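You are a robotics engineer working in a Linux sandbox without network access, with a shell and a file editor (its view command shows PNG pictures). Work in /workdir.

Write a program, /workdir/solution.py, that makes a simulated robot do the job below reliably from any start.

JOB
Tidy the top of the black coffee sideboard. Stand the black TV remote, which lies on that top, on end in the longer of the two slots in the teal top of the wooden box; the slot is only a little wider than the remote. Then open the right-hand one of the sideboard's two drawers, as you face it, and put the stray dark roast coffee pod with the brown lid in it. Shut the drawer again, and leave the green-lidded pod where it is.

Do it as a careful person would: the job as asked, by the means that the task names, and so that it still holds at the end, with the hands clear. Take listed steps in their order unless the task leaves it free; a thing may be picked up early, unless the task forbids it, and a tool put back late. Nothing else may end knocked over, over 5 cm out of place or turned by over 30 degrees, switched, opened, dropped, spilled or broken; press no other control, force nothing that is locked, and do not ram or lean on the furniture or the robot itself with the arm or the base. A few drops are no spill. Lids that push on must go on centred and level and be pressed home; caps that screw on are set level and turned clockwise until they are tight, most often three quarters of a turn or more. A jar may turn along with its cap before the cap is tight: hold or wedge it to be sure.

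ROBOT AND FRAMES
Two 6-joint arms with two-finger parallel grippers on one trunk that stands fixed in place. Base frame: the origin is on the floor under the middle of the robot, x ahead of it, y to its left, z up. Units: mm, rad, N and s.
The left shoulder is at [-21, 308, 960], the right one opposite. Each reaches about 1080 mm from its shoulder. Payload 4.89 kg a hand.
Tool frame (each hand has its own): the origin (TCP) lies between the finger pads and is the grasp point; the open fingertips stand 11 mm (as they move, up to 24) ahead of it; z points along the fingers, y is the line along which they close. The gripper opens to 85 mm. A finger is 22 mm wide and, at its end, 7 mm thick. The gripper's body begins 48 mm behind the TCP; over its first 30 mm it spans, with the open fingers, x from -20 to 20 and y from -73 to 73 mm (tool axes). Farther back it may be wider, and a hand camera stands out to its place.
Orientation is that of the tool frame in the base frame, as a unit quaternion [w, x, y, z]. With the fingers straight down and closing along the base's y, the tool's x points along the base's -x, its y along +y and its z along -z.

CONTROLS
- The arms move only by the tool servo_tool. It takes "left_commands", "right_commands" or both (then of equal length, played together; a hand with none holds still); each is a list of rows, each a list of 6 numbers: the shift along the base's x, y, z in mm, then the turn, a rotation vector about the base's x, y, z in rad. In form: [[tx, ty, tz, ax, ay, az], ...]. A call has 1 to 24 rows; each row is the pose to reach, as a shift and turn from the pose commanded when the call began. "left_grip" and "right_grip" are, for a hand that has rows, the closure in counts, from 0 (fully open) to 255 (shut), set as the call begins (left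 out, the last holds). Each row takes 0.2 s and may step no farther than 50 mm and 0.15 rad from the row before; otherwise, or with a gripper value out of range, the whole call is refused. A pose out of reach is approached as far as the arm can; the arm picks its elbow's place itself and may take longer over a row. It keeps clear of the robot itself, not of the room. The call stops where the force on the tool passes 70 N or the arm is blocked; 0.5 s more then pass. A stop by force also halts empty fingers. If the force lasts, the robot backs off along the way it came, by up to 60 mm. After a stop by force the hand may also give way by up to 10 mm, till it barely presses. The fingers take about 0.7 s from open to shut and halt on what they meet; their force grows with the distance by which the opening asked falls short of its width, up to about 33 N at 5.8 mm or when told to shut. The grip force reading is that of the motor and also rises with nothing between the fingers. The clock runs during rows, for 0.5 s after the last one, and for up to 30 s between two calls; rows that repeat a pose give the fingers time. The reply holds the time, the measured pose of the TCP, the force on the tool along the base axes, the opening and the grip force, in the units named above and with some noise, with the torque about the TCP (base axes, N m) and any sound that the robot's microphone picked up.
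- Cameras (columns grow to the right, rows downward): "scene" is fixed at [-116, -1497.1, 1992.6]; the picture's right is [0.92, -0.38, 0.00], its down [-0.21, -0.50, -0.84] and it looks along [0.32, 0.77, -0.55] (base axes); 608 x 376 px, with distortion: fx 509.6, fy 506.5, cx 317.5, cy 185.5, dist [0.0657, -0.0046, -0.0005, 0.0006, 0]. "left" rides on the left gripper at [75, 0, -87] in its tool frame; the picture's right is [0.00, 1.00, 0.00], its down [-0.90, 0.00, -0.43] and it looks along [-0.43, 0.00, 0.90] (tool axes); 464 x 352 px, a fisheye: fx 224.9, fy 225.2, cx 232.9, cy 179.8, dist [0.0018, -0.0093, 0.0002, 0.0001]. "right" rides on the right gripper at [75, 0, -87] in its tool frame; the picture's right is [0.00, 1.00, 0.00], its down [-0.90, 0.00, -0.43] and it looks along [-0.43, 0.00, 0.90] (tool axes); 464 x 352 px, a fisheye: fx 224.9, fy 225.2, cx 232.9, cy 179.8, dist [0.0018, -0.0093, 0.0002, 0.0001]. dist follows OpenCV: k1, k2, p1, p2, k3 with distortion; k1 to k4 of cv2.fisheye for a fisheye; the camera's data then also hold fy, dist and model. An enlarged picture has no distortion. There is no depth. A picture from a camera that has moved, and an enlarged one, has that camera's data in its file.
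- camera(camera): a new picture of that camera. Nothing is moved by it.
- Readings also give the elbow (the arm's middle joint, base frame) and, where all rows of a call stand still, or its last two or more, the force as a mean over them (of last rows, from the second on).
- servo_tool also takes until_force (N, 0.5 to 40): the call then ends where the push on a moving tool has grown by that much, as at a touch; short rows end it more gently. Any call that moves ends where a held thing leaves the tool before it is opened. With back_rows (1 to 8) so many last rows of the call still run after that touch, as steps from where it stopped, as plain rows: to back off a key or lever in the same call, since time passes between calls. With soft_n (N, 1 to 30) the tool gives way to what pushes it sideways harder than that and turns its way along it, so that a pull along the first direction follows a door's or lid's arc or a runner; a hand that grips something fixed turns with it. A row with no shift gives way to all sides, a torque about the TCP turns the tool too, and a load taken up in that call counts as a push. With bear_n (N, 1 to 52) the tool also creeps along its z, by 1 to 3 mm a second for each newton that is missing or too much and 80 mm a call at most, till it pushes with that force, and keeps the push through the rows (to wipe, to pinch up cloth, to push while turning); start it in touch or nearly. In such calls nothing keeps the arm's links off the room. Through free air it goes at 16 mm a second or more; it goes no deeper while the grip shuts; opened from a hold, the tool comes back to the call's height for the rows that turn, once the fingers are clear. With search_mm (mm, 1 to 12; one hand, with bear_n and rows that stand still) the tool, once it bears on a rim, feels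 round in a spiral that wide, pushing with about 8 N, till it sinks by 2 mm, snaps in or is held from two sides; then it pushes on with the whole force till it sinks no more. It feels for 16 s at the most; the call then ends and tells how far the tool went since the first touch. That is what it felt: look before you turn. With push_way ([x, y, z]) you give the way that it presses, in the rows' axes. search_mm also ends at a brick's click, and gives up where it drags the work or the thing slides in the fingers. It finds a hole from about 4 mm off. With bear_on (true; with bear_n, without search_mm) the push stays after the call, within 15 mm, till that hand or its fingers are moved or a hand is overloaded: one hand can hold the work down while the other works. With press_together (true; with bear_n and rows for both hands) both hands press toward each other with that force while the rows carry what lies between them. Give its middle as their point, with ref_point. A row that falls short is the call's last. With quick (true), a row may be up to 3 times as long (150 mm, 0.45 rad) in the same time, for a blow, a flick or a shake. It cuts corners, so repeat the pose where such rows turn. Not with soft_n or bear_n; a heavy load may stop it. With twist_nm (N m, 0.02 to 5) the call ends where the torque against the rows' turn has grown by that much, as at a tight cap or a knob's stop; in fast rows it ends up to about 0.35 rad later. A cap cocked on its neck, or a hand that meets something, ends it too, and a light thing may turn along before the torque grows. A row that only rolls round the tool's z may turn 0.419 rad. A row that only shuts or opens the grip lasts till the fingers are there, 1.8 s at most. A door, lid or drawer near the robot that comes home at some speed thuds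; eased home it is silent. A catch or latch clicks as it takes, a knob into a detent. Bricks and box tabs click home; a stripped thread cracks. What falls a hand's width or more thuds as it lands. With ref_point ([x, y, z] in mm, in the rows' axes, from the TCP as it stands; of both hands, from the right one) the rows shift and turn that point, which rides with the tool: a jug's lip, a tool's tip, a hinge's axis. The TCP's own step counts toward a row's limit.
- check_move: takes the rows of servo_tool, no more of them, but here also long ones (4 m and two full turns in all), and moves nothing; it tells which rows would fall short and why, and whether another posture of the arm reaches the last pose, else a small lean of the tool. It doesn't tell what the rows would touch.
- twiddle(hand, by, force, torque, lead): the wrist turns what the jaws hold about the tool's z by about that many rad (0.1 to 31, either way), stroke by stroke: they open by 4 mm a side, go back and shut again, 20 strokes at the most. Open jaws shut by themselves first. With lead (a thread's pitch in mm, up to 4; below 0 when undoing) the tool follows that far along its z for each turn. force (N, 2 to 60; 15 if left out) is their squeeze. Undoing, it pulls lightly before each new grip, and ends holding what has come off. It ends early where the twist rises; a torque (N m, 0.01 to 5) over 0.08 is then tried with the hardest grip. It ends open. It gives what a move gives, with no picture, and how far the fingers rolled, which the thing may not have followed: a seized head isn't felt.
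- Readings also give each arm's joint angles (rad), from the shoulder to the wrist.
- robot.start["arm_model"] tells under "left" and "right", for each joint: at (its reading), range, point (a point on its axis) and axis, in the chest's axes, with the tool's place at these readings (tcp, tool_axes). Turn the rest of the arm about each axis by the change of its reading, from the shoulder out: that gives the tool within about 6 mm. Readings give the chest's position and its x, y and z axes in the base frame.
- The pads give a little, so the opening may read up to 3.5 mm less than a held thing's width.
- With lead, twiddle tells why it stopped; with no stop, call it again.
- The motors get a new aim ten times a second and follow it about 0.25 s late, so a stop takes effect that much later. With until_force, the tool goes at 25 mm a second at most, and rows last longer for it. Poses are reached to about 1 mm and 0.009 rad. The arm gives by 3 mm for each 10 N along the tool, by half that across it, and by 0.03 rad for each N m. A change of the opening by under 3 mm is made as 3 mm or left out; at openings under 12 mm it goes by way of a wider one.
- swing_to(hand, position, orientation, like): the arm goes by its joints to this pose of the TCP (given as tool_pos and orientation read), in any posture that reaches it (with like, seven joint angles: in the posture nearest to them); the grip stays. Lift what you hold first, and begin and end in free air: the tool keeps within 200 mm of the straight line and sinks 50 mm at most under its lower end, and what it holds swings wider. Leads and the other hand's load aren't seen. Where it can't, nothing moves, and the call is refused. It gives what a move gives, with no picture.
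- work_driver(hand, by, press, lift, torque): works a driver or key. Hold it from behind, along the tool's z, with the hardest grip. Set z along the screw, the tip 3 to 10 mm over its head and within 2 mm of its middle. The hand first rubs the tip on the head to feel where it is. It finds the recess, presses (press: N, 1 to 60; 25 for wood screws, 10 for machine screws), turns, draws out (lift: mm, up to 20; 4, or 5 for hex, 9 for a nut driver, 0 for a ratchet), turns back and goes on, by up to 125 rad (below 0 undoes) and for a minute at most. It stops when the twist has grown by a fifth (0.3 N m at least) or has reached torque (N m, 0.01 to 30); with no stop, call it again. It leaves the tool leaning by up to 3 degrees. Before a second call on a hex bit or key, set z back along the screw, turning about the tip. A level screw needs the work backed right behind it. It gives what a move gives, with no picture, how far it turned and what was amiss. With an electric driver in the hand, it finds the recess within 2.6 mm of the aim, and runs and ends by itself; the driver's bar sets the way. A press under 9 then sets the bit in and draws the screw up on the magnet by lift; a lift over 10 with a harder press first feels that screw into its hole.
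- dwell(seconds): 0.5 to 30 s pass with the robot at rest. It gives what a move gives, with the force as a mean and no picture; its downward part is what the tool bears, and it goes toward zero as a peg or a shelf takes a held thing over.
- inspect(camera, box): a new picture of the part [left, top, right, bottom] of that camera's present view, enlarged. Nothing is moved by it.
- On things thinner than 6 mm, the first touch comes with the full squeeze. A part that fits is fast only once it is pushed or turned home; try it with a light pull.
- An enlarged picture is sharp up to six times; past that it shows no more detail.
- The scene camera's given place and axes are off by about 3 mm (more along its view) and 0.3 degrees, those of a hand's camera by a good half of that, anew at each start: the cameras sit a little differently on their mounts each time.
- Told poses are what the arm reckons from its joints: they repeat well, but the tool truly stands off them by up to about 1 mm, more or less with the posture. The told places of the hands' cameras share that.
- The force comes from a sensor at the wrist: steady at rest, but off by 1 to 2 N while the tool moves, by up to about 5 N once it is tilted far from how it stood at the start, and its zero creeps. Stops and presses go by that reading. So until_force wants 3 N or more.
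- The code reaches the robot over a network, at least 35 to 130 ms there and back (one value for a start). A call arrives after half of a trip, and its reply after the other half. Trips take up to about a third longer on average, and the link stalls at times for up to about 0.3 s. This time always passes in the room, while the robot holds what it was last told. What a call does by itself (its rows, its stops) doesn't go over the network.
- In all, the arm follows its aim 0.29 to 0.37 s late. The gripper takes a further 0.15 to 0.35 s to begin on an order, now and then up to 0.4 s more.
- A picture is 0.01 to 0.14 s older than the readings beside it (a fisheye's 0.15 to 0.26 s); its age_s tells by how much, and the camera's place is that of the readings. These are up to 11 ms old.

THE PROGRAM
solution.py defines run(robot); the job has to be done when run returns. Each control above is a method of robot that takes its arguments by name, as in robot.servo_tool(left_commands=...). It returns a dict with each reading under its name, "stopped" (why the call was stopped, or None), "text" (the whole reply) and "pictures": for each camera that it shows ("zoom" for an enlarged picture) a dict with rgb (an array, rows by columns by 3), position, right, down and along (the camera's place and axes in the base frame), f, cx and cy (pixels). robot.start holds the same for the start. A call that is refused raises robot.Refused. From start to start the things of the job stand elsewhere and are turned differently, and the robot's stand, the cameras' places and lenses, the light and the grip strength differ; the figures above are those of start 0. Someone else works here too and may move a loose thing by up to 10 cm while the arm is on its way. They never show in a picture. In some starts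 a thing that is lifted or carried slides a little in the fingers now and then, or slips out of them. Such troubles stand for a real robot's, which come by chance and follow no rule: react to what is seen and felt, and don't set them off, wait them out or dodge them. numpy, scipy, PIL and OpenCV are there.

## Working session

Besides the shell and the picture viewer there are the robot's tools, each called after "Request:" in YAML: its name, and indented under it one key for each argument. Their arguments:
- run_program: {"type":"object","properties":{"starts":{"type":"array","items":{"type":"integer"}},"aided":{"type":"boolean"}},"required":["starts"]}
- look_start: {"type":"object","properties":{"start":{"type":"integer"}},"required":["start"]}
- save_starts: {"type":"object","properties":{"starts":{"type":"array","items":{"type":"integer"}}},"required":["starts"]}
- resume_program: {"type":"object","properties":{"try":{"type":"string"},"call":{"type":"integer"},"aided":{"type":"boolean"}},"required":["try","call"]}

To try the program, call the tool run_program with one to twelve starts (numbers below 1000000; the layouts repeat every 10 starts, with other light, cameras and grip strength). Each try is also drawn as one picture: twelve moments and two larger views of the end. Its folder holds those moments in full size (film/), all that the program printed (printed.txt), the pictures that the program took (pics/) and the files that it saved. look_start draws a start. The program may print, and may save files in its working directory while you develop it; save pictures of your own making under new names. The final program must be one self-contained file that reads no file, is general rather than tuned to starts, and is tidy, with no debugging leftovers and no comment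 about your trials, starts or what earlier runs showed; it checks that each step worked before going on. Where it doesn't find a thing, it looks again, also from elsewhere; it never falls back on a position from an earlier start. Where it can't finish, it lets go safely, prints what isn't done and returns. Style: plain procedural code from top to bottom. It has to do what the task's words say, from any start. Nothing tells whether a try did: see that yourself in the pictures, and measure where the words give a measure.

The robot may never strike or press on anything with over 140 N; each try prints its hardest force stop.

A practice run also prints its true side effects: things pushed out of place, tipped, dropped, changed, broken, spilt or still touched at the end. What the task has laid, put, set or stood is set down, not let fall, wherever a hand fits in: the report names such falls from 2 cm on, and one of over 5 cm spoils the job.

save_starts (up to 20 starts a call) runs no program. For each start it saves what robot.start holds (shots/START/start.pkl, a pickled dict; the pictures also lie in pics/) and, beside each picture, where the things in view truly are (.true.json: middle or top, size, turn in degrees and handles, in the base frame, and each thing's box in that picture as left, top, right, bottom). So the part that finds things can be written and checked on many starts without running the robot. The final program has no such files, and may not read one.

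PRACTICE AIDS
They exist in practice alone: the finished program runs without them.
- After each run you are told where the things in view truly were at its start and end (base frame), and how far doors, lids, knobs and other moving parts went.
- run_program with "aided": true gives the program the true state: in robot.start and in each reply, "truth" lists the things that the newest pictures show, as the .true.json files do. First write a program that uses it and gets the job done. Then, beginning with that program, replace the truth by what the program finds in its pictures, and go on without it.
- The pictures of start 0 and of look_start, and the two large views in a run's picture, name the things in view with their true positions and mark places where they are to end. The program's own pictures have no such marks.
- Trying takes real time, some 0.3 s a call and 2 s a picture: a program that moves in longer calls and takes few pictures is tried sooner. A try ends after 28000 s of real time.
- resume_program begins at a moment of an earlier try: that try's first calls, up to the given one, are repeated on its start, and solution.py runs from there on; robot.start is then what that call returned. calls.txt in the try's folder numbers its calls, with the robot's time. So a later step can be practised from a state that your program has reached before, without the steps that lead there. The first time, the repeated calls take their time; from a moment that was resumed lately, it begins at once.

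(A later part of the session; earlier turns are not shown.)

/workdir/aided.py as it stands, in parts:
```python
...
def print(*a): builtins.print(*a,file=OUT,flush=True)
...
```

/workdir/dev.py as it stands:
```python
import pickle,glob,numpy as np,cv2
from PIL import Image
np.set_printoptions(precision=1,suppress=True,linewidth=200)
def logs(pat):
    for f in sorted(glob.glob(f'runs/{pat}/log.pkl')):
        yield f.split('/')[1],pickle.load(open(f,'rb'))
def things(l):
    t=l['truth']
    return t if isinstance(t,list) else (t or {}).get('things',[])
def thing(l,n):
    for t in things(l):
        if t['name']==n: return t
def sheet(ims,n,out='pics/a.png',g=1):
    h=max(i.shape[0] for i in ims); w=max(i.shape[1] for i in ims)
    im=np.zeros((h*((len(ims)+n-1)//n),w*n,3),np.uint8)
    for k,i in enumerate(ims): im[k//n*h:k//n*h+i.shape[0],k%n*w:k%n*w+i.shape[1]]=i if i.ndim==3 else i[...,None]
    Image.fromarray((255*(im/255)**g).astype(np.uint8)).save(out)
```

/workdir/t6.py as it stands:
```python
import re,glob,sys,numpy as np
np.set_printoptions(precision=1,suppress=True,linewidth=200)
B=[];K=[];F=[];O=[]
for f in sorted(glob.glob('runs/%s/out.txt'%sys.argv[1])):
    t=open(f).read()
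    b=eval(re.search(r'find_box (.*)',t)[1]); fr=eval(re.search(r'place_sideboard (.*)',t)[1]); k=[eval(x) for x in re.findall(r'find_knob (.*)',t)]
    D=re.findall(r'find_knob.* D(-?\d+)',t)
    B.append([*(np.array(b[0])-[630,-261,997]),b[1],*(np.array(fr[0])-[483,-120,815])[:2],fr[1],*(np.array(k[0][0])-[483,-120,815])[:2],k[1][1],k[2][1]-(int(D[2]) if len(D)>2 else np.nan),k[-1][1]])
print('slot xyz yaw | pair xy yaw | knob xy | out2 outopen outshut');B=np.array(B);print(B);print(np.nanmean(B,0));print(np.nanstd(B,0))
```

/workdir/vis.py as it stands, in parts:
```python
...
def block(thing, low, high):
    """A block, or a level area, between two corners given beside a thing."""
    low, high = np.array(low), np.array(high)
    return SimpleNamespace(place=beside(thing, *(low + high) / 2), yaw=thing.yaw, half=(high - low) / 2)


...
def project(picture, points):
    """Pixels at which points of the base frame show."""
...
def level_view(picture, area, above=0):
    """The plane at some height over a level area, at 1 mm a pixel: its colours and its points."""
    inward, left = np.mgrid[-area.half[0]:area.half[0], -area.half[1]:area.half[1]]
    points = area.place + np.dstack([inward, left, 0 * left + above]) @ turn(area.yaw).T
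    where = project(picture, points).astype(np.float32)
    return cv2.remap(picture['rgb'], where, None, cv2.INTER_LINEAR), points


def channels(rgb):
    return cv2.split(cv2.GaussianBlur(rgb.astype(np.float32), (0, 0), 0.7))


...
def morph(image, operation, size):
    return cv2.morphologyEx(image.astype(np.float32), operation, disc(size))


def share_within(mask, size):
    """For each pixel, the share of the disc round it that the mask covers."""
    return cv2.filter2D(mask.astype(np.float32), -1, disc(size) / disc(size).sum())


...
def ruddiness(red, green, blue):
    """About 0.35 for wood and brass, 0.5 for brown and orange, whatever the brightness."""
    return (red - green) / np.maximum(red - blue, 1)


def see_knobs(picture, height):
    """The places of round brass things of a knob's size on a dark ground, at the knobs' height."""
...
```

Request:
run_program:
  starts: [10,11,12,13,14,15,16,17]
  aided: true

```text
start 10: the program ran to its end; ended at 169 s after 102 calls; force stops 0; side effects: none; picture: runs/009_start10/film.png
truly, at the start (base frame, mm): tv remote middle [861.0, -319.0, 928.0], turned -23.0 degrees; long sorter hole top [630.0, -261.0, 926.0], turned 90.0 degrees; coffee pod drawer middle [645.0, -120.0, 802.0], slid to 0.0 (shut 0.0, open 288.0); dark roast coffee pod middle [534.0, -159.0, 941.0], turned -82.0 degrees; brew button middle [588.0, 15.0, 1114.0], slid to -0.0 (shut 0.0, open 2.0); cup size dial middle [575.0, -72.0, 1137.0], turned to 0.0 degrees (shut 0.0, open 100.0); brewer lid middle [683.0, -30.0, 1200.0], turned to -0.0 degrees (shut 0.0, open 80.0); shape sorter middle [630.0, -310.0, 958.0], turned 90.0 degrees; pod coffee brewer middle [710.0, 32.0, 1050.0], turned -90.0 degrees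; frother button middle [570.0, 310.0, 941.0], slid to -0.0 (shut 0.0, open 2.0); brewer water tank middle [765.0, 115.0, 1042.0], turned -90.0 degrees; volume down button middle [855.0, -333.0, 938.0], slid to -0.0 (shut 0.0, open 2.0); milk frother base middle [630.0, 310.0, 943.0], turned -90.0 degrees
truly, at the end (base frame, mm): tv remote middle [631.0, -263.0, 1012.0], turned 90.0 degrees; long sorter hole top [630.0, -261.0, 926.0], turned 90.0 degrees; coffee pod drawer middle [645.0, -120.0, 802.0], slid to -0.0 (shut 0.0, open 288.0); dark roast coffee pod middle [569.0, -88.0, 792.0], turned -27.0 degrees; volume down button middle [622.0, -263.0, 1027.0], slid to -0.0 (shut 0.0, open 2.0); cup size dial middle [575.0, -72.0, 1137.0], turned to 0.0 degrees (shut 0.0, open 100.0); brew button middle [588.0, 15.0, 1114.0], slid to -0.0 (shut 0.0, open 2.0); volume up button middle [622.0, -263.0, 997.0], slid to -0.0 (shut 0.0, open 2.0); shape sorter middle [630.0, -310.0, 958.0], turned 90.0 degrees; frother button middle [570.0, 310.0, 941.0], slid to -0.0 (shut 0.0, open 2.0); brewer lid middle [683.0, -30.0, 1200.0], turned to -0.0 degrees (shut 0.0, open 80.0); milk frother base middle [630.0, 310.0, 943.0], turned -90.0 degrees; brewer water tank middle [765.0, 115.0, 1042.0], turned -90.0 degrees; decaf coffee pod middle [570.0, 470.0, 941.0], turned -90.0 degrees; pod coffee brewer middle [710.0, 32.0, 1050.0], turned -90.0 degrees
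truly, parts that move: coffee pod drawer slides from 0 (shut) to 288 (open) mm: 0 at the start, 0 to 202.8 on the way, -0 at the end; brew button slides from 0 (shut) to 2 (open) mm: -0 at the start, -0 to -0 on the way, -0 at the end; cup size dial turns from 0 (shut) to 100 (open) degrees: 0 at the start, 0 to 0 on the way, 0 at the end; brewer lid turns from 0 (shut) to 80 (open) degrees: -0 at the start, -0 to -0 on the way, -0 at the end; frother button slides from 0 (shut) to 2 (open) mm: -0 at the start, -0 to -0 on the way, -0 at the end; volume down button slides from 0 (shut) to 2 (open) mm: -0 at the start, -0 to -0 on the way, -0 at the end; volume up button slides from 0 (shut) to 2 (open) mm: -0 at the start, -0 to -0 on the way, -0 at the end; remote power button slides from 0 (shut) to 2 (open) mm: -0 at the start, -0 to -0 on the way, -0 at the end

start 11: the program ran to its end; ended at 170 s after 104 calls; force stops 0; side effects: none; picture: runs/009_start11/film.png
truly, at the start (base frame, mm): tv remote middle [820.0, -315.0, 928.0], turned -132.0 degrees; coffee pod drawer middle [645.0, -120.0, 802.0], slid to 0.0 (shut 0.0, open 288.0); dark roast coffee pod middle [550.0, -157.0, 941.0], turned 59.0 degrees; brew button middle [588.0, 15.0, 1114.0], slid to -0.0 (shut 0.0, open 2.0); cup size dial middle [575.0, -72.0, 1137.0], turned to 0.0 degrees (shut 0.0, open 100.0); brewer lid middle [683.0, -30.0, 1200.0], turned to -0.0 degrees (shut 0.0, open 80.0); pod coffee brewer middle [710.0, 32.0, 1050.0], turned -90.0 degrees; shape sorter middle [630.0, -310.0, 958.0], turned 90.0 degrees; brewer water tank middle [765.0, 115.0, 1042.0], turned -90.0 degrees; frother button middle [570.0, 310.0, 941.0], slid to -0.0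 (shut 0.0, open 2.0); milk frother base middle [630.0, 310.0, 943.0], turned -90.0 degrees
truly, at the end (base frame, mm): tv remote middle [629.0, -261.0, 1012.0], turned -89.0 degrees; coffee pod drawer middle [645.0, -120.0, 802.0], slid to 0.0 (shut 0.0, open 288.0); dark roast coffee pod middle [570.0, -87.0, 792.0], turned 132.0 degrees; remote power button middle [620.0, -262.0, 1067.0], slid to -0.0 (shut 0.0, open 2.0); volume up button middle [620.0, -262.0, 1027.0], slid to -0.0 (shut 0.0, open 2.0); cup size dial middle [575.0, -72.0, 1137.0], turned to 0.0 degrees (shut 0.0, open 100.0); brew button middle [588.0, 15.0, 1114.0], slid to -0.0 (shut 0.0, open 2.0); volume down button middle [620.0, -262.0, 997.0], slid to -0.0 (shut 0.0, open 2.0); shape sorter middle [630.0, -310.0, 958.0], turned 90.0 degrees; frother button middle [570.0, 310.0, 941.0], slid to -0.0 (shut 0.0, open 2.0); brewer lid middle [683.0, -30.0, 1200.0], turned to -0.0 degrees (shut 0.0, open 80.0); milk frother base middle [630.0, 310.0, 943.0], turned -90.0 degrees; brewer water tank middle [765.0, 115.0, 1042.0], turned -90.0 degrees; decaf coffee pod middle [570.0, 470.0, 941.0], turned -90.0 degrees; pod coffee brewer middle [710.0, 32.0, 1050.0], turned -90.0 degrees
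truly, parts that move: coffee pod drawer slides from 0 (shut) to 288 (open) mm: 0 at the start, 0 to 203.5 on the way, 0 at the end; brew button slides from 0 (shut) to 2 (open) mm: -0 at the start, -0 to -0 on the way, -0 at the end; cup size dial turns from 0 (shut) to 100 (open) degrees: 0 at the start, 0 to 0 on the way, 0 at the end; brewer lid turns from 0 (shut) to 80 (open) degrees: -0 at the start, -0 to -0 on the way, -0 at the end; frother button slides from 0 (shut) to 2 (open) mm: -0 at the start, -0 to -0 on the way, -0 at the end; volume down button slides from 0 (shut) to 2 (open) mm: -0 at the start, -0 to -0 on the way, -0 at the end; volume up button slides from 0 (shut) to 2 (open) mm: -0 at the start, -0 to -0 on the way, -0 at the end; remote power button slides from 0 (shut) to 2 (open) mm: -0 at the start, -0 to -0 on the way, -0 at the end

start 12: the program ran to its end; ended at 589 s after 413 calls; force stops 0; side effects: none; picture: runs/009_start12/film.png
truly, at the start (base frame, mm): tv remote middle [848.0, -202.0, 928.0], turned 109.0 degrees; coffee pod drawer middle [645.0, -120.0, 802.0], slid to 0.0 (shut 0.0, open 288.0); dark roast coffee pod middle [547.0, -162.0, 941.0], turned 154.0 degrees; cup size dial middle [575.0, -72.0, 1137.0], turned to 0.0 degrees (shut 0.0, open 100.0); brew button middle [588.0, 15.0, 1114.0], slid to -0.0 (shut 0.0, open 2.0); brewer lid middle [683.0, -30.0, 1200.0], turned to -0.0 degrees (shut 0.0, open 80.0); shape sorter middle [630.0, -310.0, 958.0], turned 90.0 degrees; pod coffee brewer middle [710.0, 32.0, 1050.0], turned -90.0 degrees; brewer water tank middle [765.0, 115.0, 1042.0], turned -90.0 degrees; frother button middle [570.0, 310.0, 941.0], slid to -0.0 (shut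 0.0, open 2.0)
truly, at the end (base frame, mm): tv remote middle [787.0, -315.0, 932.0], turned 91.0 degrees; coffee pod drawer middle [645.0, -120.0, 802.0], slid to -0.0 (shut 0.0, open 288.0); dark roast coffee pod middle [574.0, -88.0, 792.0], turned -146.0 degrees; cup size dial middle [575.0, -72.0, 1137.0], turned to 0.0 degrees (shut 0.0, open 100.0); brew button middle [588.0, 15.0, 1114.0], slid to -0.0 (shut 0.0, open 2.0); shape sorter middle [630.0, -310.0, 958.0], turned 90.0 degrees; frother button middle [570.0, 310.0, 941.0], slid to -0.0 (shut 0.0, open 2.0); brewer lid middle [683.0, -30.0, 1200.0], turned to -0.0 degrees (shut 0.0, open 80.0); milk frother base middle [630.0, 310.0, 943.0], turned -90.0 degrees; brewer water tank middle [765.0, 115.0, 1042.0], turned -90.0 degrees; decaf coffee pod middle [570.0, 470.0, 941.0], turned -90.0 degrees; pod coffee brewer middle [710.0, 32.0, 1050.0], turned -90.0 degrees
truly, parts that move: coffee pod drawer slides from 0 (shut) to 288 (open) mm: 0 at the start, 0 to 201.4 on the way, -0 at the end; cup size dial turns from 0 (shut) to 100 (open) degrees: 0 at the start, 0 to 0 on the way, 0 at the end; brew button slides from 0 (shut) to 2 (open) mm: -0 at the start, -0 to -0 on the way, -0 at the end; brewer lid turns from 0 (shut) to 80 (open) degrees: -0 at the start, -0 to -0 on the way, -0 at the end; frother button slides from 0 (shut) to 2 (open) mm: -0 at the start, -0 to -0 on the way, -0 at the end; remote power button slides from 0 (shut) to 2 (open) mm: -0 at the start, -0 to -0 on the way, -0 at the end; volume up button slides from 0 (shut) to 2 (open) mm: -0 at the start, -0 to -0 on the way, -0 at the end; volume down button slides from 0 (shut) to 2 (open) mm: -0 at the start, -0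 to -0 on the way, -0 at the end
50 stand the re slip
85 stand the re Trouble('
116 stand the re Trouble('
147 stand the re Trouble('
177 stand the re Trouble('
208 stand the re Trouble('
241 stand the re Trouble('
272 stand the re Trouble('
303 stand the re Trouble('
334 stand the re Trouble('
365 stand the re Trouble('
396 stand the re Trouble('
429 stand the re Trouble('
459 stand the re Trouble('
490 stand the re Trouble('
Not done: stand the remote in the slot (the remote is not to be seen).

start 13: the program ran to its end; ended at 186 s after 125 calls; force stops 0; side effects: none; picture: runs/009_start13/film.png
truly, at the start (base frame, mm): tv remote middle [831.0, -317.0, 928.0], turned -176.0 degrees; coffee pod drawer middle [645.0, -120.0, 802.0], slid to 0.0 (shut 0.0, open 288.0); dark roast coffee pod middle [550.0, -200.0, 941.0], turned -90.0 degrees; brew button middle [588.0, 15.0, 1114.0], slid to -0.0 (shut 0.0, open 2.0); brewer lid middle [683.0, -30.0, 1200.0], turned to -0.0 degrees (shut 0.0, open 80.0); pod coffee brewer middle [710.0, 32.0, 1050.0], turned -90.0 degrees; brewer water tank middle [765.0, 115.0, 1042.0], turned -90.0 degrees; shape sorter middle [630.0, -310.0, 958.0], turned 90.0 degrees; frother button middle [570.0, 310.0, 941.0], slid to -0.0 (shut 0.0, open 2.0); milk frother base middle [630.0, 310.0, 943.0], turned -90.0 degrees; remote power button middle [835.0, -372.0, 938.0], slid to -0.0 (shut 0.0, open 2.0); volume up button middle [832.0, -332.0, 938.0], slid to -0.0 (shut 0.0, open 2.0)
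truly, at the end (base frame, mm): tv remote middle [626.0, -263.0, 1012.0], turned -90.0 degrees; coffee pod drawer middle [645.0, -120.0, 802.0], slid to 0.0 (shut 0.0, open 288.0); dark roast coffee pod middle [574.0, -89.0, 792.0], turned -31.0 degrees; remote power button middle [616.0, -263.0, 1067.0], slid to -0.0 (shut 0.0, open 2.0); volume up button middle [616.0, -263.0, 1027.0], slid to -0.0 (shut 0.0, open 2.0); volume down button middle [616.0, -263.0, 997.0], slid to -0.0 (shut 0.0, open 2.0); brew button middle [588.0, 15.0, 1114.0], slid to -0.0 (shut 0.0, open 2.0); shape sorter middle [630.0, -310.0, 958.0], turned 90.0 degrees; frother button middle [570.0, 310.0, 941.0], slid to -0.0 (shut 0.0, open 2.0); brewer lid middle [683.0, -30.0, 1200.0], turned to -0.0 degrees (shut 0.0, open 80.0); milk frother base middle [630.0, 310.0, 943.0], turned -90.0 degrees; brewer water tank middle [765.0, 115.0, 1042.0], turned -90.0 degrees; decaf coffee pod middle [570.0, 470.0, 941.0], turned -90.0 degrees; pod coffee brewer middle [710.0, 32.0, 1050.0], turned -90.0 degrees
truly, parts that move: coffee pod drawer slides from 0 (shut) to 288 (open) mm: 0 at the start, 0 to 199.8 on the way, 0 at the end; brew button slides from 0 (shut) to 2 (open) mm: -0 at the start, -0 to -0 on the way, -0 at the end; brewer lid turns from 0 (shut) to 80 (open) degrees: -0 at the start, -0 to -0 on the way, -0 at the end; frother button slides from 0 (shut) to 2 (open) mm: -0 at the start, -0 to -0 on the way, -0 at the end; remote power button slides from 0 (shut) to 2 (open) mm: -0 at the start, -0 to -0 on the way, -0 at the end; volume up button slides from 0 (shut) to 2 (open) mm: -0 at the start, -0 to -0 on the way, -0 at the end; volume down button slides from 0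 (shut) to 2 (open) mm: -0 at the start, -0 to -0 on the way, -0 at the end; cup size dial turns from 0 (shut) to 100 (open) degrees: 0 at the start, 0 to 0 on the way, 0 at the end
44 stand the re slip

start 14: the program ran to its end; ended at 168 s after 101 calls; force stops 0; side effects: none; picture: runs/009_start14/film.png
truly, at the start (base frame, mm): tv remote middle [804.0, -231.0, 928.0], turned 133.0 degrees; coffee pod drawer middle [645.0, -120.0, 802.0], slid to 0.0 (shut 0.0, open 288.0); dark roast coffee pod middle [565.0, -161.0, 941.0], turned 59.0 degrees; brew button middle [588.0, 15.0, 1114.0], slid to -0.0 (shut 0.0, open 2.0); cup size dial middle [575.0, -72.0, 1137.0], turned to 0.0 degrees (shut 0.0, open 100.0); shape sorter middle [630.0, -310.0, 958.0], turned 90.0 degrees; brewer lid middle [683.0, -30.0, 1200.0], turned to -0.0 degrees (shut 0.0, open 80.0); remote power button middle [764.0, -268.0, 938.0], slid to -0.0 (shut 0.0, open 2.0); volume up button middle [793.0, -241.0, 938.0], slid to -0.0 (shut 0.0, open 2.0); pod coffee brewer middle [710.0, 32.0, 1050.0], turned -90.0 degrees; volume down button middle [815.0, -221.0, 938.0], slid to -0.0 (shut 0.0, open 2.0); frother button middle [570.0, 310.0, 941.0], slid to -0.0 (shut 0.0, open 2.0); brewer water tank middle [765.0, 115.0, 1042.0], turned -90.0 degrees
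truly, at the end (base frame, mm): tv remote middle [627.0, -263.0, 1012.0], turned -90.0 degrees; coffee pod drawer middle [645.0, -120.0, 802.0], slid to 0.0 (shut 0.0, open 288.0); dark roast coffee pod middle [575.0, -89.0, 792.0], turned 144.0 degrees; remote power button middle [618.0, -263.0, 1067.0], slid to -0.0 (shut 0.0, open 2.0); volume up button middle [618.0, -263.0, 1027.0], slid to -0.0 (shut 0.0, open 2.0); cup size dial middle [575.0, -72.0, 1137.0], turned to 0.0 degrees (shut 0.0, open 100.0); volume down button middle [618.0, -263.0, 997.0], slid to -0.0 (shut 0.0, open 2.0); brew button middle [588.0, 15.0, 1114.0], slid to -0.0 (shut 0.0, open 2.0); shape sorter middle [630.0, -310.0, 958.0], turned 90.0 degrees; frother button middle [570.0, 310.0, 941.0], slid to -0.0 (shut 0.0, open 2.0); brewer lid middle [683.0, -30.0, 1200.0], turned to -0.0 degrees (shut 0.0, open 80.0); milk frother base middle [630.0, 310.0, 943.0], turned -90.0 degrees; brewer water tank middle [765.0, 115.0, 1042.0], turned -90.0 degrees; decaf coffee pod middle [570.0, 470.0, 941.0], turned -90.0 degrees; pod coffee brewer middle [710.0, 32.0, 1050.0], turned -90.0 degrees
truly, parts that move: coffee pod drawer slides from 0 (shut) to 288 (open) mm: 0 at the start, 0 to 201.2 on the way, 0 at the end; brew button slides from 0 (shut) to 2 (open) mm: -0 at the start, -0 to -0 on the way, -0 at the end; cup size dial turns from 0 (shut) to 100 (open) degrees: 0 at the start, 0 to 0 on the way, 0 at the end; brewer lid turns from 0 (shut) to 80 (open) degrees: -0 at the start, -0 to -0 on the way, -0 at the end; remote power button slides from 0 (shut) to 2 (open) mm: -0 at the start, -0 to -0 on the way, -0 at the end; volume up button slides from 0 (shut) to 2 (open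) mm: -0 at the start, -0 to -0 on the way, -0 at the end; volume down button slides from 0 (shut) to 2 (open) mm: -0 at the start, -0 to -0 on the way, -0 at the end; frother button slides from 0 (shut) to 2 (open) mm: -0 at the start, -0 to -0 on the way, -0 at the end

start 15: the program ran to its end; ended at 216 s after 152 calls; force stops 0; side effects: none; picture: runs/009_start15/film.png
truly, at the start (base frame, mm): tv remote middle [799.0, -231.0, 928.0], turned 54.0 degrees; long sorter hole top [630.0, -261.0, 926.0], turned 90.0 degrees; coffee pod drawer middle [645.0, -120.0, 802.0], slid to 0.0 (shut 0.0, open 288.0); dark roast coffee pod middle [550.0, -200.0, 941.0], turned -90.0 degrees; brew button middle [588.0, 15.0, 1114.0], slid to -0.0 (shut 0.0, open 2.0); cup size dial middle [575.0, -72.0, 1137.0], turned to 0.0 degrees (shut 0.0, open 100.0); shape sorter middle [630.0, -310.0, 958.0], turned 90.0 degrees; brewer lid middle [683.0, -30.0, 1200.0], turned to -0.0 degrees (shut 0.0, open 80.0); pod coffee brewer middle [710.0, 32.0, 1050.0], turned -90.0 degrees; frother button middle [570.0, 310.0, 941.0], slid to -0.0 (shut 0.0, open 2.0); brewer water tank middle [765.0, 115.0, 1042.0], turned -90.0 degrees; volume up button middle [787.0, -222.0, 938.0], slid to -0.0 (shut 0.0, open 2.0); remote power button middle [754.0, -199.0, 938.0], slid to -0.0 (shut 0.0, open 2.0)
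truly, at the end (base frame, mm): tv remote middle [632.0, -265.0, 1012.0], turned -90.0 degrees; long sorter hole top [630.0, -261.0, 926.0], turned 90.0 degrees; coffee pod drawer middle [645.0, -120.0, 802.0], slid to -0.0 (shut 0.0, open 288.0); dark roast coffee pod middle [571.0, -92.0, 792.0], turned -32.0 degrees; remote power button middle [623.0, -265.0, 1067.0], slid to -0.0 (shut 0.0, open 2.0); volume up button middle [623.0, -265.0, 1027.0], slid to -0.0 (shut 0.0, open 2.0); cup size dial middle [575.0, -72.0, 1137.0], turned to 0.0 degrees (shut 0.0, open 100.0); brew button middle [588.0, 15.0, 1114.0], slid to -0.0 (shut 0.0, open 2.0); volume down button middle [623.0, -265.0, 997.0], slid to -0.0 (shut 0.0, open 2.0); shape sorter middle [630.0, -310.0, 958.0], turned 90.0 degrees; frother button middle [570.0, 310.0, 941.0], slid to -0.0 (shut 0.0, open 2.0); brewer lid middle [683.0, -30.0, 1200.0], turned to -0.0 degrees (shut 0.0, open 80.0); milk frother base middle [630.0, 310.0, 943.0], turned -90.0 degrees; brewer water tank middle [765.0, 115.0, 1042.0], turned -90.0 degrees; decaf coffee pod middle [570.0, 470.0, 941.0], turned -90.0 degrees; pod coffee brewer middle [710.0, 32.0, 1050.0], turned -90.0 degrees
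truly, parts that move: coffee pod drawer slides from 0 (shut) to 288 (open) mm: 0 at the start, 0 to 200.7 on the way, -0 at the end; brew button slides from 0 (shut) to 2 (open) mm: -0 at the start, -0 to -0 on the way, -0 at the end; cup size dial turns from 0 (shut) to 100 (open) degrees: 0 at the start, 0 to 0 on the way, 0 at the end; brewer lid turns from 0 (shut) to 80 (open) degrees: -0 at the start, -0 to -0 on the way, -0 at the end; frother button slides from 0 (shut) to 2 (open) mm: -0 at the start, -0 to -0 on the way, -0 at the end; volume up button slides from 0 (shut) to 2 (open) mm: -0 at the start, -0 to -0 on the way, -0 at the end; remote power button slides from 0 (shut) to 2 (open) mm: -0 at the start, -0 to -0 on the way, -0 at the end; volume down button slides from 0 (shut) to 2 (open) mm: -0 at the start, -0 to -0 on the way, -0 at the end
18 the whole jo Trouble('the knobs of th
179 put the pod  Trouble('it

start 16: the program ran to its end; ended at 177 s after 102 calls; force stops 0; side effects: none; picture: runs/009_start16/film.png
truly, at the start (base frame, mm): tv remote middle [823.0, -243.0, 928.0], turned -70.0 degrees; coffee pod drawer middle [645.0, -120.0, 802.0], slid to 0.0 (shut 0.0, open 288.0); dark roast coffee pod middle [572.0, -165.0, 941.0], turned -117.0 degrees; brew button middle [588.0, 15.0, 1114.0], slid to -0.0 (shut 0.0, open 2.0); cup size dial middle [575.0, -72.0, 1137.0], turned to 0.0 degrees (shut 0.0, open 100.0); brewer lid middle [683.0, -30.0, 1200.0], turned to -0.0 degrees (shut 0.0, open 80.0); shape sorter middle [630.0, -310.0, 958.0], turned 90.0 degrees; pod coffee brewer middle [710.0, 32.0, 1050.0], turned -90.0 degrees; frother button middle [570.0, 310.0, 941.0], slid to -0.0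 (shut 0.0, open 2.0); brewer water tank middle [765.0, 115.0, 1042.0], turned -90.0 degrees; milk frother base middle [630.0, 310.0, 943.0], turned -90.0 degrees
truly, at the end (base frame, mm): tv remote middle [634.0, -263.0, 1012.0], turned 90.0 degrees; coffee pod drawer middle [645.0, -120.0, 802.0], slid to 0.0 (shut 0.0, open 288.0); dark roast coffee pod middle [566.0, -155.0, 792.0], turned -42.0 degrees; volume down button middle [624.0, -263.0, 1027.0], slid to -0.0 (shut 0.0, open 2.0); cup size dial middle [575.0, -72.0, 1137.0], turned to 0.0 degrees (shut 0.0, open 100.0); brew button middle [588.0, 15.0, 1114.0], slid to -0.0 (shut 0.0, open 2.0); volume up button middle [624.0, -263.0, 997.0], slid to -0.0 (shut 0.0, open 2.0); remote power button middle [624.0, -263.0, 957.0], slid to -0.0 (shut 0.0, open 2.0); shape sorter middle [630.0, -310.0, 958.0], turned 90.0 degrees; frother button middle [570.0, 310.0, 941.0], slid to -0.0 (shut 0.0, open 2.0); brewer lid middle [683.0, -30.0, 1200.0], turned to -0.0 degrees (shut 0.0, open 80.0); milk frother base middle [630.0, 310.0, 943.0], turned -90.0 degrees; brewer water tank middle [765.0, 115.0, 1042.0], turned -90.0 degrees; decaf coffee pod middle [570.0, 470.0, 941.0], turned -90.0 degrees; pod coffee brewer middle [710.0, 32.0, 1050.0], turned -90.0 degrees
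truly, parts that move: coffee pod drawer slides from 0 (shut) to 288 (open) mm: 0 at the start, 0 to 199.6 on the way, 0 at the end; brew button slides from 0 (shut) to 2 (open) mm: -0 at the start, -0 to -0 on the way, -0 at the end; cup size dial turns from 0 (shut) to 100 (open) degrees: 0 at the start, 0 to 0 on the way, 0 at the end; brewer lid turns from 0 (shut) to 80 (open) degrees: -0 at the start, -0 to -0 on the way, -0 at the end; frother button slides from 0 (shut) to 2 (open) mm: -0 at the start, -0 to -0 on the way, -0 at the end; volume down button slides from 0 (shut) to 2 (open) mm: -0 at the start, -0 to -0 on the way, -0 at the end; volume up button slides from 0 (shut) to 2 (open) mm: -0 at the start, -0 to -0 on the way, -0 at the end; remote power button slides from 0 (shut) to 2 (open) mm: -0 at the start, -0 to -0 on the way, -0 at the end

start 17: the program ran to its end; ended at 188 s after 124 calls; force stops 0; side effects: none; picture: runs/009_start17/film.png
truly, at the start (base frame, mm): tv remote middle [808.0, -303.0, 928.0], turned 27.0 degrees; long sorter hole top [630.0, -261.0, 926.0], turned 90.0 degrees; coffee pod drawer middle [645.0, -120.0, 802.0], slid to 0.0 (shut 0.0, open 288.0); dark roast coffee pod middle [526.0, -173.0, 941.0], turned -89.0 degrees; cup size dial middle [575.0, -72.0, 1137.0], turned to 0.0 degrees (shut 0.0, open 100.0); brew button middle [588.0, 15.0, 1114.0], slid to -0.0 (shut 0.0, open 2.0); brewer lid middle [683.0, -30.0, 1200.0], turned to -0.0 degrees (shut 0.0, open 80.0); shape sorter middle [630.0, -310.0, 958.0], turned 90.0 degrees; pod coffee brewer middle [710.0, 32.0, 1050.0], turned -90.0 degrees; brewer water tank middle [765.0, 115.0, 1042.0], turned -90.0 degrees
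truly, at the end (base frame, mm): tv remote middle [631.0, -262.0, 1012.0], turned -90.0 degrees; long sorter hole top [630.0, -261.0, 926.0], turned 90.0 degrees; coffee pod drawer middle [645.0, -120.0, 802.0], slid to 0.0 (shut 0.0, open 288.0); dark roast coffee pod middle [574.0, -155.0, 792.0], turned -104.0 degrees; remote power button middle [622.0, -262.0, 1067.0], slid to -0.0 (shut 0.0, open 2.0); volume up button middle [622.0, -262.0, 1027.0], slid to -0.0 (shut 0.0, open 2.0); cup size dial middle [575.0, -72.0, 1137.0], turned to 0.0 degrees (shut 0.0, open 100.0); brew button middle [588.0, 15.0, 1114.0], slid to -0.0 (shut 0.0, open 2.0); volume down button middle [622.0, -262.0, 997.0], slid to -0.0 (shut 0.0, open 2.0); shape sorter middle [630.0, -310.0, 958.0], turned 90.0 degrees; frother button middle [570.0, 310.0, 941.0], slid to -0.0 (shut 0.0, open 2.0); brewer lid middle [683.0, -30.0, 1200.0], turned to -0.0 degrees (shut 0.0, open 80.0); milk frother base middle [630.0, 310.0, 943.0], turned -90.0 degrees; brewer water tank middle [765.0, 115.0, 1042.0], turned -90.0 degrees; decaf coffee pod middle [570.0, 470.0, 941.0], turned -90.0 degrees; pod coffee brewer middle [710.0, 32.0, 1050.0], turned -90.0 degrees
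truly, parts that move: coffee pod drawer slides from 0 (shut) to 288 (open) mm: 0 at the start, 0 to 199.1 on the way, 0 at the end; cup size dial turns from 0 (shut) to 100 (open) degrees: 0 at the start, 0 to 0 on the way, 0 at the end; brew button slides from 0 (shut) to 2 (open) mm: -0 at the start, -0 to -0 on the way, -0 at the end; brewer lid turns from 0 (shut) to 80 (open) degrees: -0 at the start, -0 to -0 on the way, -0 at the end; frother button slides from 0 (shut) to 2 (open) mm: -0 at the start, -0 to -0 on the way, -0 at the end; remote power button slides from 0 (shut) to 2 (open) mm: -0 at the start, -0 to -0 on the way, -0 at the end; volume up button slides from 0 (shut) to 2 (open) mm: -0 at the start, -0 to -0 on the way, -0 at the end; volume down button slides from 0 (shut) to 2 (open) mm: -0 at the start, -0 to -0 on the way, -0 at the end
47 stand the re slip
```

```bash
cd /workdir; sed -n 1,36p runs/009_start12/out.txt | cut -c1-200; echo ======; grep -n -B7 -A3 TROUBLE runs/009_start15/out.txt | cut -c1-200; echo =====; grep -B5 TROUBLE runs/009_start1[37]/out.txt | cut -c1-220; python3 t6.py '009*' | tail -2
```

```text
STEP the whole job
5 look0 search<find_box<g [430, -280, 1180, 0, 0] R[848, -202, 928]/109/0 P[547, -162, 941]/154/0 D0
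8 look1 search<find_box<g [697, -311, 1137, 0, 0] R[848, -202, 928]/109/0 P[547, -162, 941]/154/0 D0
      find_box ([630.9, -262.2, 995.9], -0.0)
14 look2 search<survey<logged [381, -71, 1017, 15, 25] R[848, -202, 928]/109/0 P[547, -162, 941]/154/0 D0
      place_sideboard ([483.5, -121.2, 813.9], -0.5)
17 look3 search<find_knob<g [453, -121, 910, -1, 35] R[848, -202, 928]/109/0 P[547, -162, 941]/154/0 D0
      find_knob ([484.5, -120.7, 813.9], -1.0)
      place_sideboard ([484.5, -120.7, 813.9], -0.5)
20 look4 search<find_pod<g [514, -191, 1124, 0, 0] R[848, -202, 928]/109/0 P[547, -162, 941]/154/0 D0
      find_pod ([548.6, -162.1, 918.9], True)
STEP stand the remote in the slot
24 look5 search<pick_remote<stand_remote [781, -262, 1131, 0, 0] R[848, -202, 928]/109/0 P[547, -162, 941]/154/0 D0
      grip (70.0, 70.0, 0.0)
32 look6 hover_over<g<pick_remote [815, -215, 1032, -161, -11] R[848, -202, 928]/109/0 P[547, -162, 941]/154/0 D0
34 look7 hover_over<g<pick_remote [811, -215, 975, -161, -11] R[848, -202, 928]/109/0 P[547, -162, 941]/154/0 D0
      hover_over ([846.1, -203.5, 927.6], [810.7, -215.6, 944.3, -161.2, -10.1], 'clear', 30.2)
36   servo close_on {'until_force': 8} off [0.2, 0.3, -0.0, -0.1, -0.0] F [0.2, 0.3, 1.0] w 70.0  []
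      grip (30, 46.4, 21.7)
39 look8 measure_hold<g<pick_remote [811, -215, 944, -161, -10] R[848, -202, 929]/109/0 P[547, -162, 941]/154/0 D0
      measure_hold ([117.2, -0.0, 38.7], -10.5, '')
48 look9 measure_hold<g<pick_remote [826, -262, 986, 0, 0] R[789, -263, 964]/-89/10 P[547, -162, 941]/154/0 D0
      measure_hold ([118.3, -0.0, 38.4], -10.1, '')
50   servo move {} off [164.4, 0.1, -56.6, -0.1, -42.4] F [0.8, -0.1, -0.3] w 30.4 stopped in row 8 (right hand): the held  ['heard: click, click, click']
TROUBLE Trouble('stopped in row 8 (right hand): the held thing left the tool; the commanded pose is now the measured one')
      grip (70.0, 70.4, 0.1)
STEP stand the remote in the slot
58 look10 remote_stands<g<stand_remote [566, -262, 1186, 0, 0] R[787, -315, 932]/91/180 P[547, -162, 941]/154/0 D0
      remote_stands False
62 look11 search<pick_remote<stand_remote [780, -262, 1131, 0, 0] R[787, -315, 932]/91/180 P[547, -162, 941]/154/0 D0
66 look12 search<pick_remote<stand_remote [781, -262, 1166, -90, 0] R[787, -315, 932]/91/180 P[547, -162, 941]/154/0 D0
74 look13 search<pick_remote<stand_remote [782, -283, 1166, 90, 0] R[787, -315, 932]/91/180 P[547, -162, 941]/154/0 D0
79 look14 search<pick_remote<stand_remote [671, -292, 1196, 0, 0] R[787, -315, 932]/91/180 P[547, -162, 941]/154/0 D0
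82 look15 search<pick_remote<stand_remote [711, -212, 1195, 0, 0] R[787, -315, 932]/91/180 P[547, -162, 941]/154/0 D0
85 look16 search<pick_remote<stand_remote [511, -262, 1196, 0, 0] R[787, -315, 932]/91/180 P[547, -162, 941]/154/0 D0
TROUBLE Trouble('the remote is not to be seen')
======
1-STEP the whole job
2-5 look0 search<find_box<g [430, -280, 1180, 0, 0] R[799, -231, 928]/54/0 P[550, -200, 941]/-90/0 D0
3-8 look1 search<find_box<g [694, -313, 1140, 0, 0] R[799, -231, 928]/54/0 P[550, -200, 941]/-90/0 D0
4-      find_box ([627.8, -264.6, 997.4], -0.1)
5-13 look2 search<survey<logged [379, -72, 1018, 15, 25] R[799, -231, 928]/54/0 P[550, -200, 941]/-90/0 D0
6-16 look3 search<survey<logged [359, -32, 997, 10, 35] R[799, -231, 928]/54/0 P[550, -200, 941]/-90/0 D0
7-18 look4 search<survey<logged [388, -152, 1048, 30, 25] R[799, -231, 928]/54/0 P[550, -200, 941]/-90/0 D0
8:TROUBLE Trouble('the knobs of the drawers are not to be seen')
9-      grip (70.0, 70.1, 0.1)
10-STEP the whole job
11-27 look5 search<find_box<g [430, -280, 1180, 0, 0] R[799, -231, 928]/54/0 P[550, -200, 941]/-90/0 D0
--
71-168   servo set_down {'until_force': 4} off [0.4, 0.2, 14.9, -0.0, -0.3] F [0.0, -0.1, 0.2] w 47.3 stopped in row 3 (right hand): the force []
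72-      set_down -0.1
73-      grip (70.0, 70.8, 0.1)
74-173 look30 search<pod_in_drawer<g [420, -122, 1005, -1, 0] R[632, -265, 1012]/-90/90 P[370, -92, 792]/-32/0 D201
75-176 look31 search<pod_in_drawer<g [418, -212, 1025, -1, 0] R[632, -265, 1012]/-90/90 P[370, -92, 792]/-32/0 D201
76-179 look32 search<pod_in_drawer<g [422, -42, 1025, -1, 0] R[632, -265, 1012]/-90/90 P[370, -92, 792]/-32/0 D201
77-      pod_in_drawer False
78:TROUBLE Trouble('it does not show in the drawer')
79-      grip (70.0, 70.8, 0.0)
80-STEP put the pod in the drawer
81-186 look33 search<pod_in_drawer<g [421, -122, 1004, -2, 0] R[632, -265, 1012]/-90/90 P[370, -92, 792]/-32/0 D201
=====
runs/009_start13/out.txt-36 look8 measure_hold<g<pick_remote [832, -353, 942, -86, 1] R[830, -317, 929]/-176/0 P[550, -200, 941]/-90/0 D0
runs/009_start13/out.txt-      measure_hold ([119.5, -0.0, 14.3], 0.8, '')
runs/009_start13/out.txt-43 look9 measure_hold<g<pick_remote [826, -262, 960, 0, 1] R[791, -262, 947]/-90/0 P[550, -200, 941]/-90/0 D0
runs/009_start13/out.txt-      measure_hold ([120.5, -0.0, 13.8], 1.0, '')
runs/009_start13/out.txt-44   servo move {} off [191.2, 0.8, -124.5, 0.0, -64.0] F [1.0, 0.7, 0.3] w 30.4 stopped in row 5 (right hand): the held  []
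runs/009_start13/out.txt:TROUBLE Trouble('stopped in row 5 (right hand): the held thing left the tool; the commanded pose is now the measured one')
--
runs/009_start17/out.txt-39 look8 measure_hold<g<pick_remote [792, -269, 943, 117, 0] R[809, -303, 929]/27/0 P[526, -173, 941]/-89/0 D0
runs/009_start17/out.txt-      measure_hold ([119.5, 0.0, 15.3], -0.3, '')
runs/009_start17/out.txt-45 look9 measure_hold<g<pick_remote [829, -261, 963, 0, 0] R[791, -261, 948]/-90/0 P[526, -173, 941]/-89/0 D0
runs/009_start17/out.txt-      measure_hold ([119.9, -0.0, 14.0], 0.3, '')
runs/009_start17/out.txt-47   servo move {} off [191.7, 0.4, -127.3, 0.1, -65.2] F [-0.9, -0.2, -0.2] w 30.4 stopped in row 5 (right hand): the held  []
runs/009_start17/out.txt:TROUBLE Trouble('stopped in row 5 (right hand): the held thing left the tool; the commanded pose is now the measured one')
[-0.8 -1.4  0.2  0.  -1.1 -1.6 -0.2 -1.2 -1.1  0.1 -0.6 -0.4]
[1.5 1.1 2.2 0.1 2.8 1.4 0.5 4.2 1.2 0.5 0.9 1.3]
```

```bash
cd /workdir && python3 - <<'E'
from dev import *
L=dict(logs('009_start12'))['009_start12']
M=dict(logs('009_start15'))['009_start15']
i=[k for k,l in enumerate(L) if thing(l,'tv remote') and thing(l,'tv remote')['tilt']>100][:2]
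print(i,[thing(L[k],'tv remote') for k in i])
sheet([L[k]['pic']['rgb'] for k in i]+[M[2]['pic']['rgb'],M[3]['pic']['rgb']],2,g=0.8)
E
```

```text
[10, 11] [{'name': 'tv remote', 'centre': [787.0, -315.0, 932.0], 'size': [46.0, 170.0, 17.0], 'yaw': 91.0, 'tilt': 180, 'foot_top_z': [923.0, 940.0]}, {'name': 'tv remote', 'centre': [787.0, -315.0, 932.0], 'size': [46.0, 170.0, 17.0], 'yaw': 91.0, 'tilt': 180, 'foot_top_z': [923.0, 940.0]}]
```

View /workdir/pics/a.png

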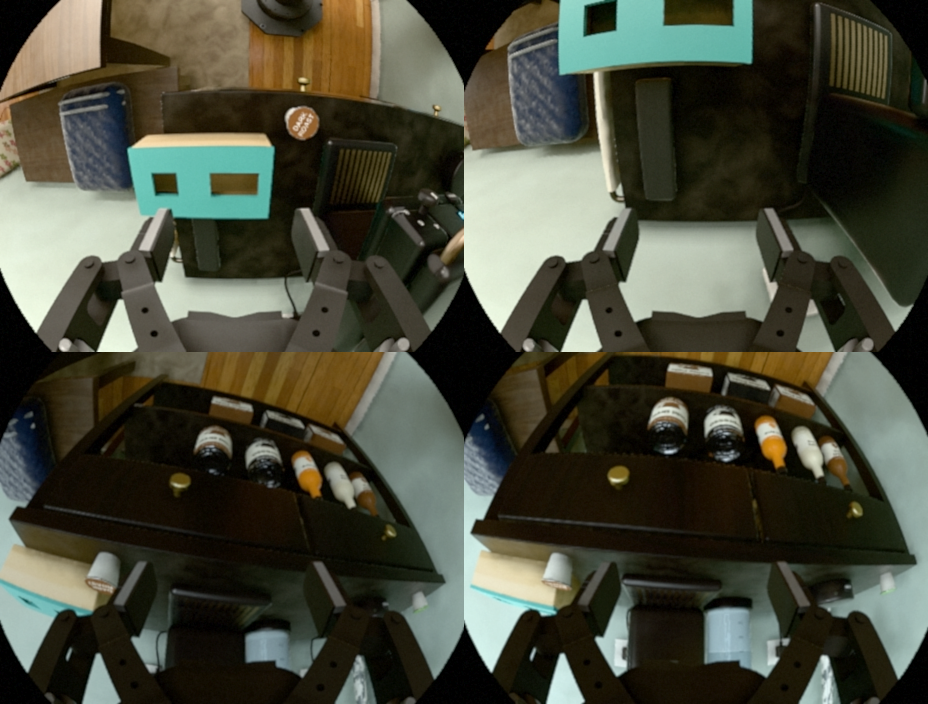

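```bash
cd /workdir && python3 - <<'E'
from dev import *
from vis import *
L=dict(logs('009_start12'))['009_start12']
M=dict(logs('009_start15'))['009_start15']
fr=SimpleNamespace(place=np.array([483,-120,815.]),yaw=0)
area=block(fr,(150,-290,105),(460,30,105))
ims=[]
for k in (11,12,13,14):
    rgb,p=level_view(L[k]['pic'],area,19)
    ims.append(np.clip(rgb[::-1,::-1].astype(float)*4,0,255))
    m=(abs(p[...,0]-787)<70)&(abs(p[...,1]+315)<18); o=(abs(p[...,0]-787)<70)&(abs(p[...,1]+250)<25)
    print(k,rgb[m].mean(0),rgb[m].std(0),rgb[o].mean(0),rgb[o].std(0))
for k in (31,):
    pass
sheet(ims,4)
# knobs
for k in (2,3,4,7):
    pic=M[k]['pic']; print(M[k]['tag'],see_knobs(pic,815))
    for kn in ([483,-120,815.],[483,300,815.]):
        u,v=project(pic,np.array(kn)).astype(int); print('   ',u,v,pic['rgb'][v-3:v+4,u-3:u+4].reshape(-1,3).mean(0), pic['rgb'][v-8:v+9,u-8:u+9].reshape(-1,3).max(0))
# pod in drawer
for k in (30,31,32,33):
    pic=M[k]['pic']
    rgb,points=level_view(pic,block(SimpleNamespace(place=np.array([370,-92,771.]),yaw=0),(-60,-60,0),(60,60,0)),42)
    red, green, blue = channels(rgb)
    brown = (red > 40) & (green > 0.4 * red) & (green < 0.78 * red) & (ruddiness(red, green, blue) > 0.41)
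    lid = morph(brown, cv2.MORPH_CLOSE, 13) > 0
    lettering = lid & (red > 1.22 * morph(red, cv2.MORPH_OPEN, 13)) & (morph(blue, cv2.MORPH_TOPHAT, 13) > 25)
    print(k,share_within(lettering,0.7*49).max(),share_within(lid,.85*49).max(), np.median(rgb[45:75,45:75].reshape(-1,3),0),rgb[10:25,45:75].mean((0,1)))
    ims.append(cv2.resize(np.vstack([np.hstack([rgb,255*np.dstack([brown]*3)]),np.hstack([255*np.dstack([lid]*3),255*np.dstack([lettering]*3)])]).astype(np.uint8),None,fx=1.25,fy=1.25))
sheet(ims,4)
E
```

```text
11 [28.8 30.4 18.9] [1.7 2.  2.2] [13.7 12.9  3.9] [7.3 7.1 3.4]
12 [42.1 40.5 28.8] [4.2 3.6 3.7] [16.3 13.9  3.9] [5.  5.2 2.9]
13 [28.5 27.7 17.8] [3.2 2.2 2.1] [13.2 10.8  2.8] [5.9 5.8 2.7]
14 [26.6 29.8 17.8] [2.4 2.4 2.6] [16.6 16.8  5.3] [6.6 5.3 3.3]
search<survey<logged [array([ 478.5, -123.7,  815. ]), array([396.6,  24. , 815. ])]
    181 131 [100.3  87.   40.6] [170 170 136]
    390 180 [88.1 84.  46.1] [144 142 104]
search<survey<logged [array([ 479.3, -123.5,  815. ]), array([365.5,  42.7, 815. ])]
    156 124 [116.8  98.5  37.7] [223 224 185]
    392 158 [115.3 111.5  61.6] [192 192 146]
search<survey<logged [array([ 480.9, -123.8,  815. ]), array([416.1, -27.2, 815. ])]
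    221 123 [97.5 83.  37.9] [183 180 142]
    369 199 [92.  89.5 49.7] [167 165 116]
search<survey<logged [array([ 481., -124.,  815.]), array([396.6,  23.9, 815. ])]
    181 131 [109.8  93.9  40. ] [202 202 165]
    391 179 [103.7 100.   56.1] [169 167 125]
30 0.51859725 0.99767977 [114.  97.  73.] [98.  91.6 55.2]
31 0.23166844 0.71771073 [111.  95.  72.] [86.4 80.3 44.8]
32 0.21253985 0.68136114 [109.5  94.   73. ] [94.1 88.1 54.4]
33 0.31455898 0.8167053 [107.  90.  67.] [91.4 84.6 50.2]
```

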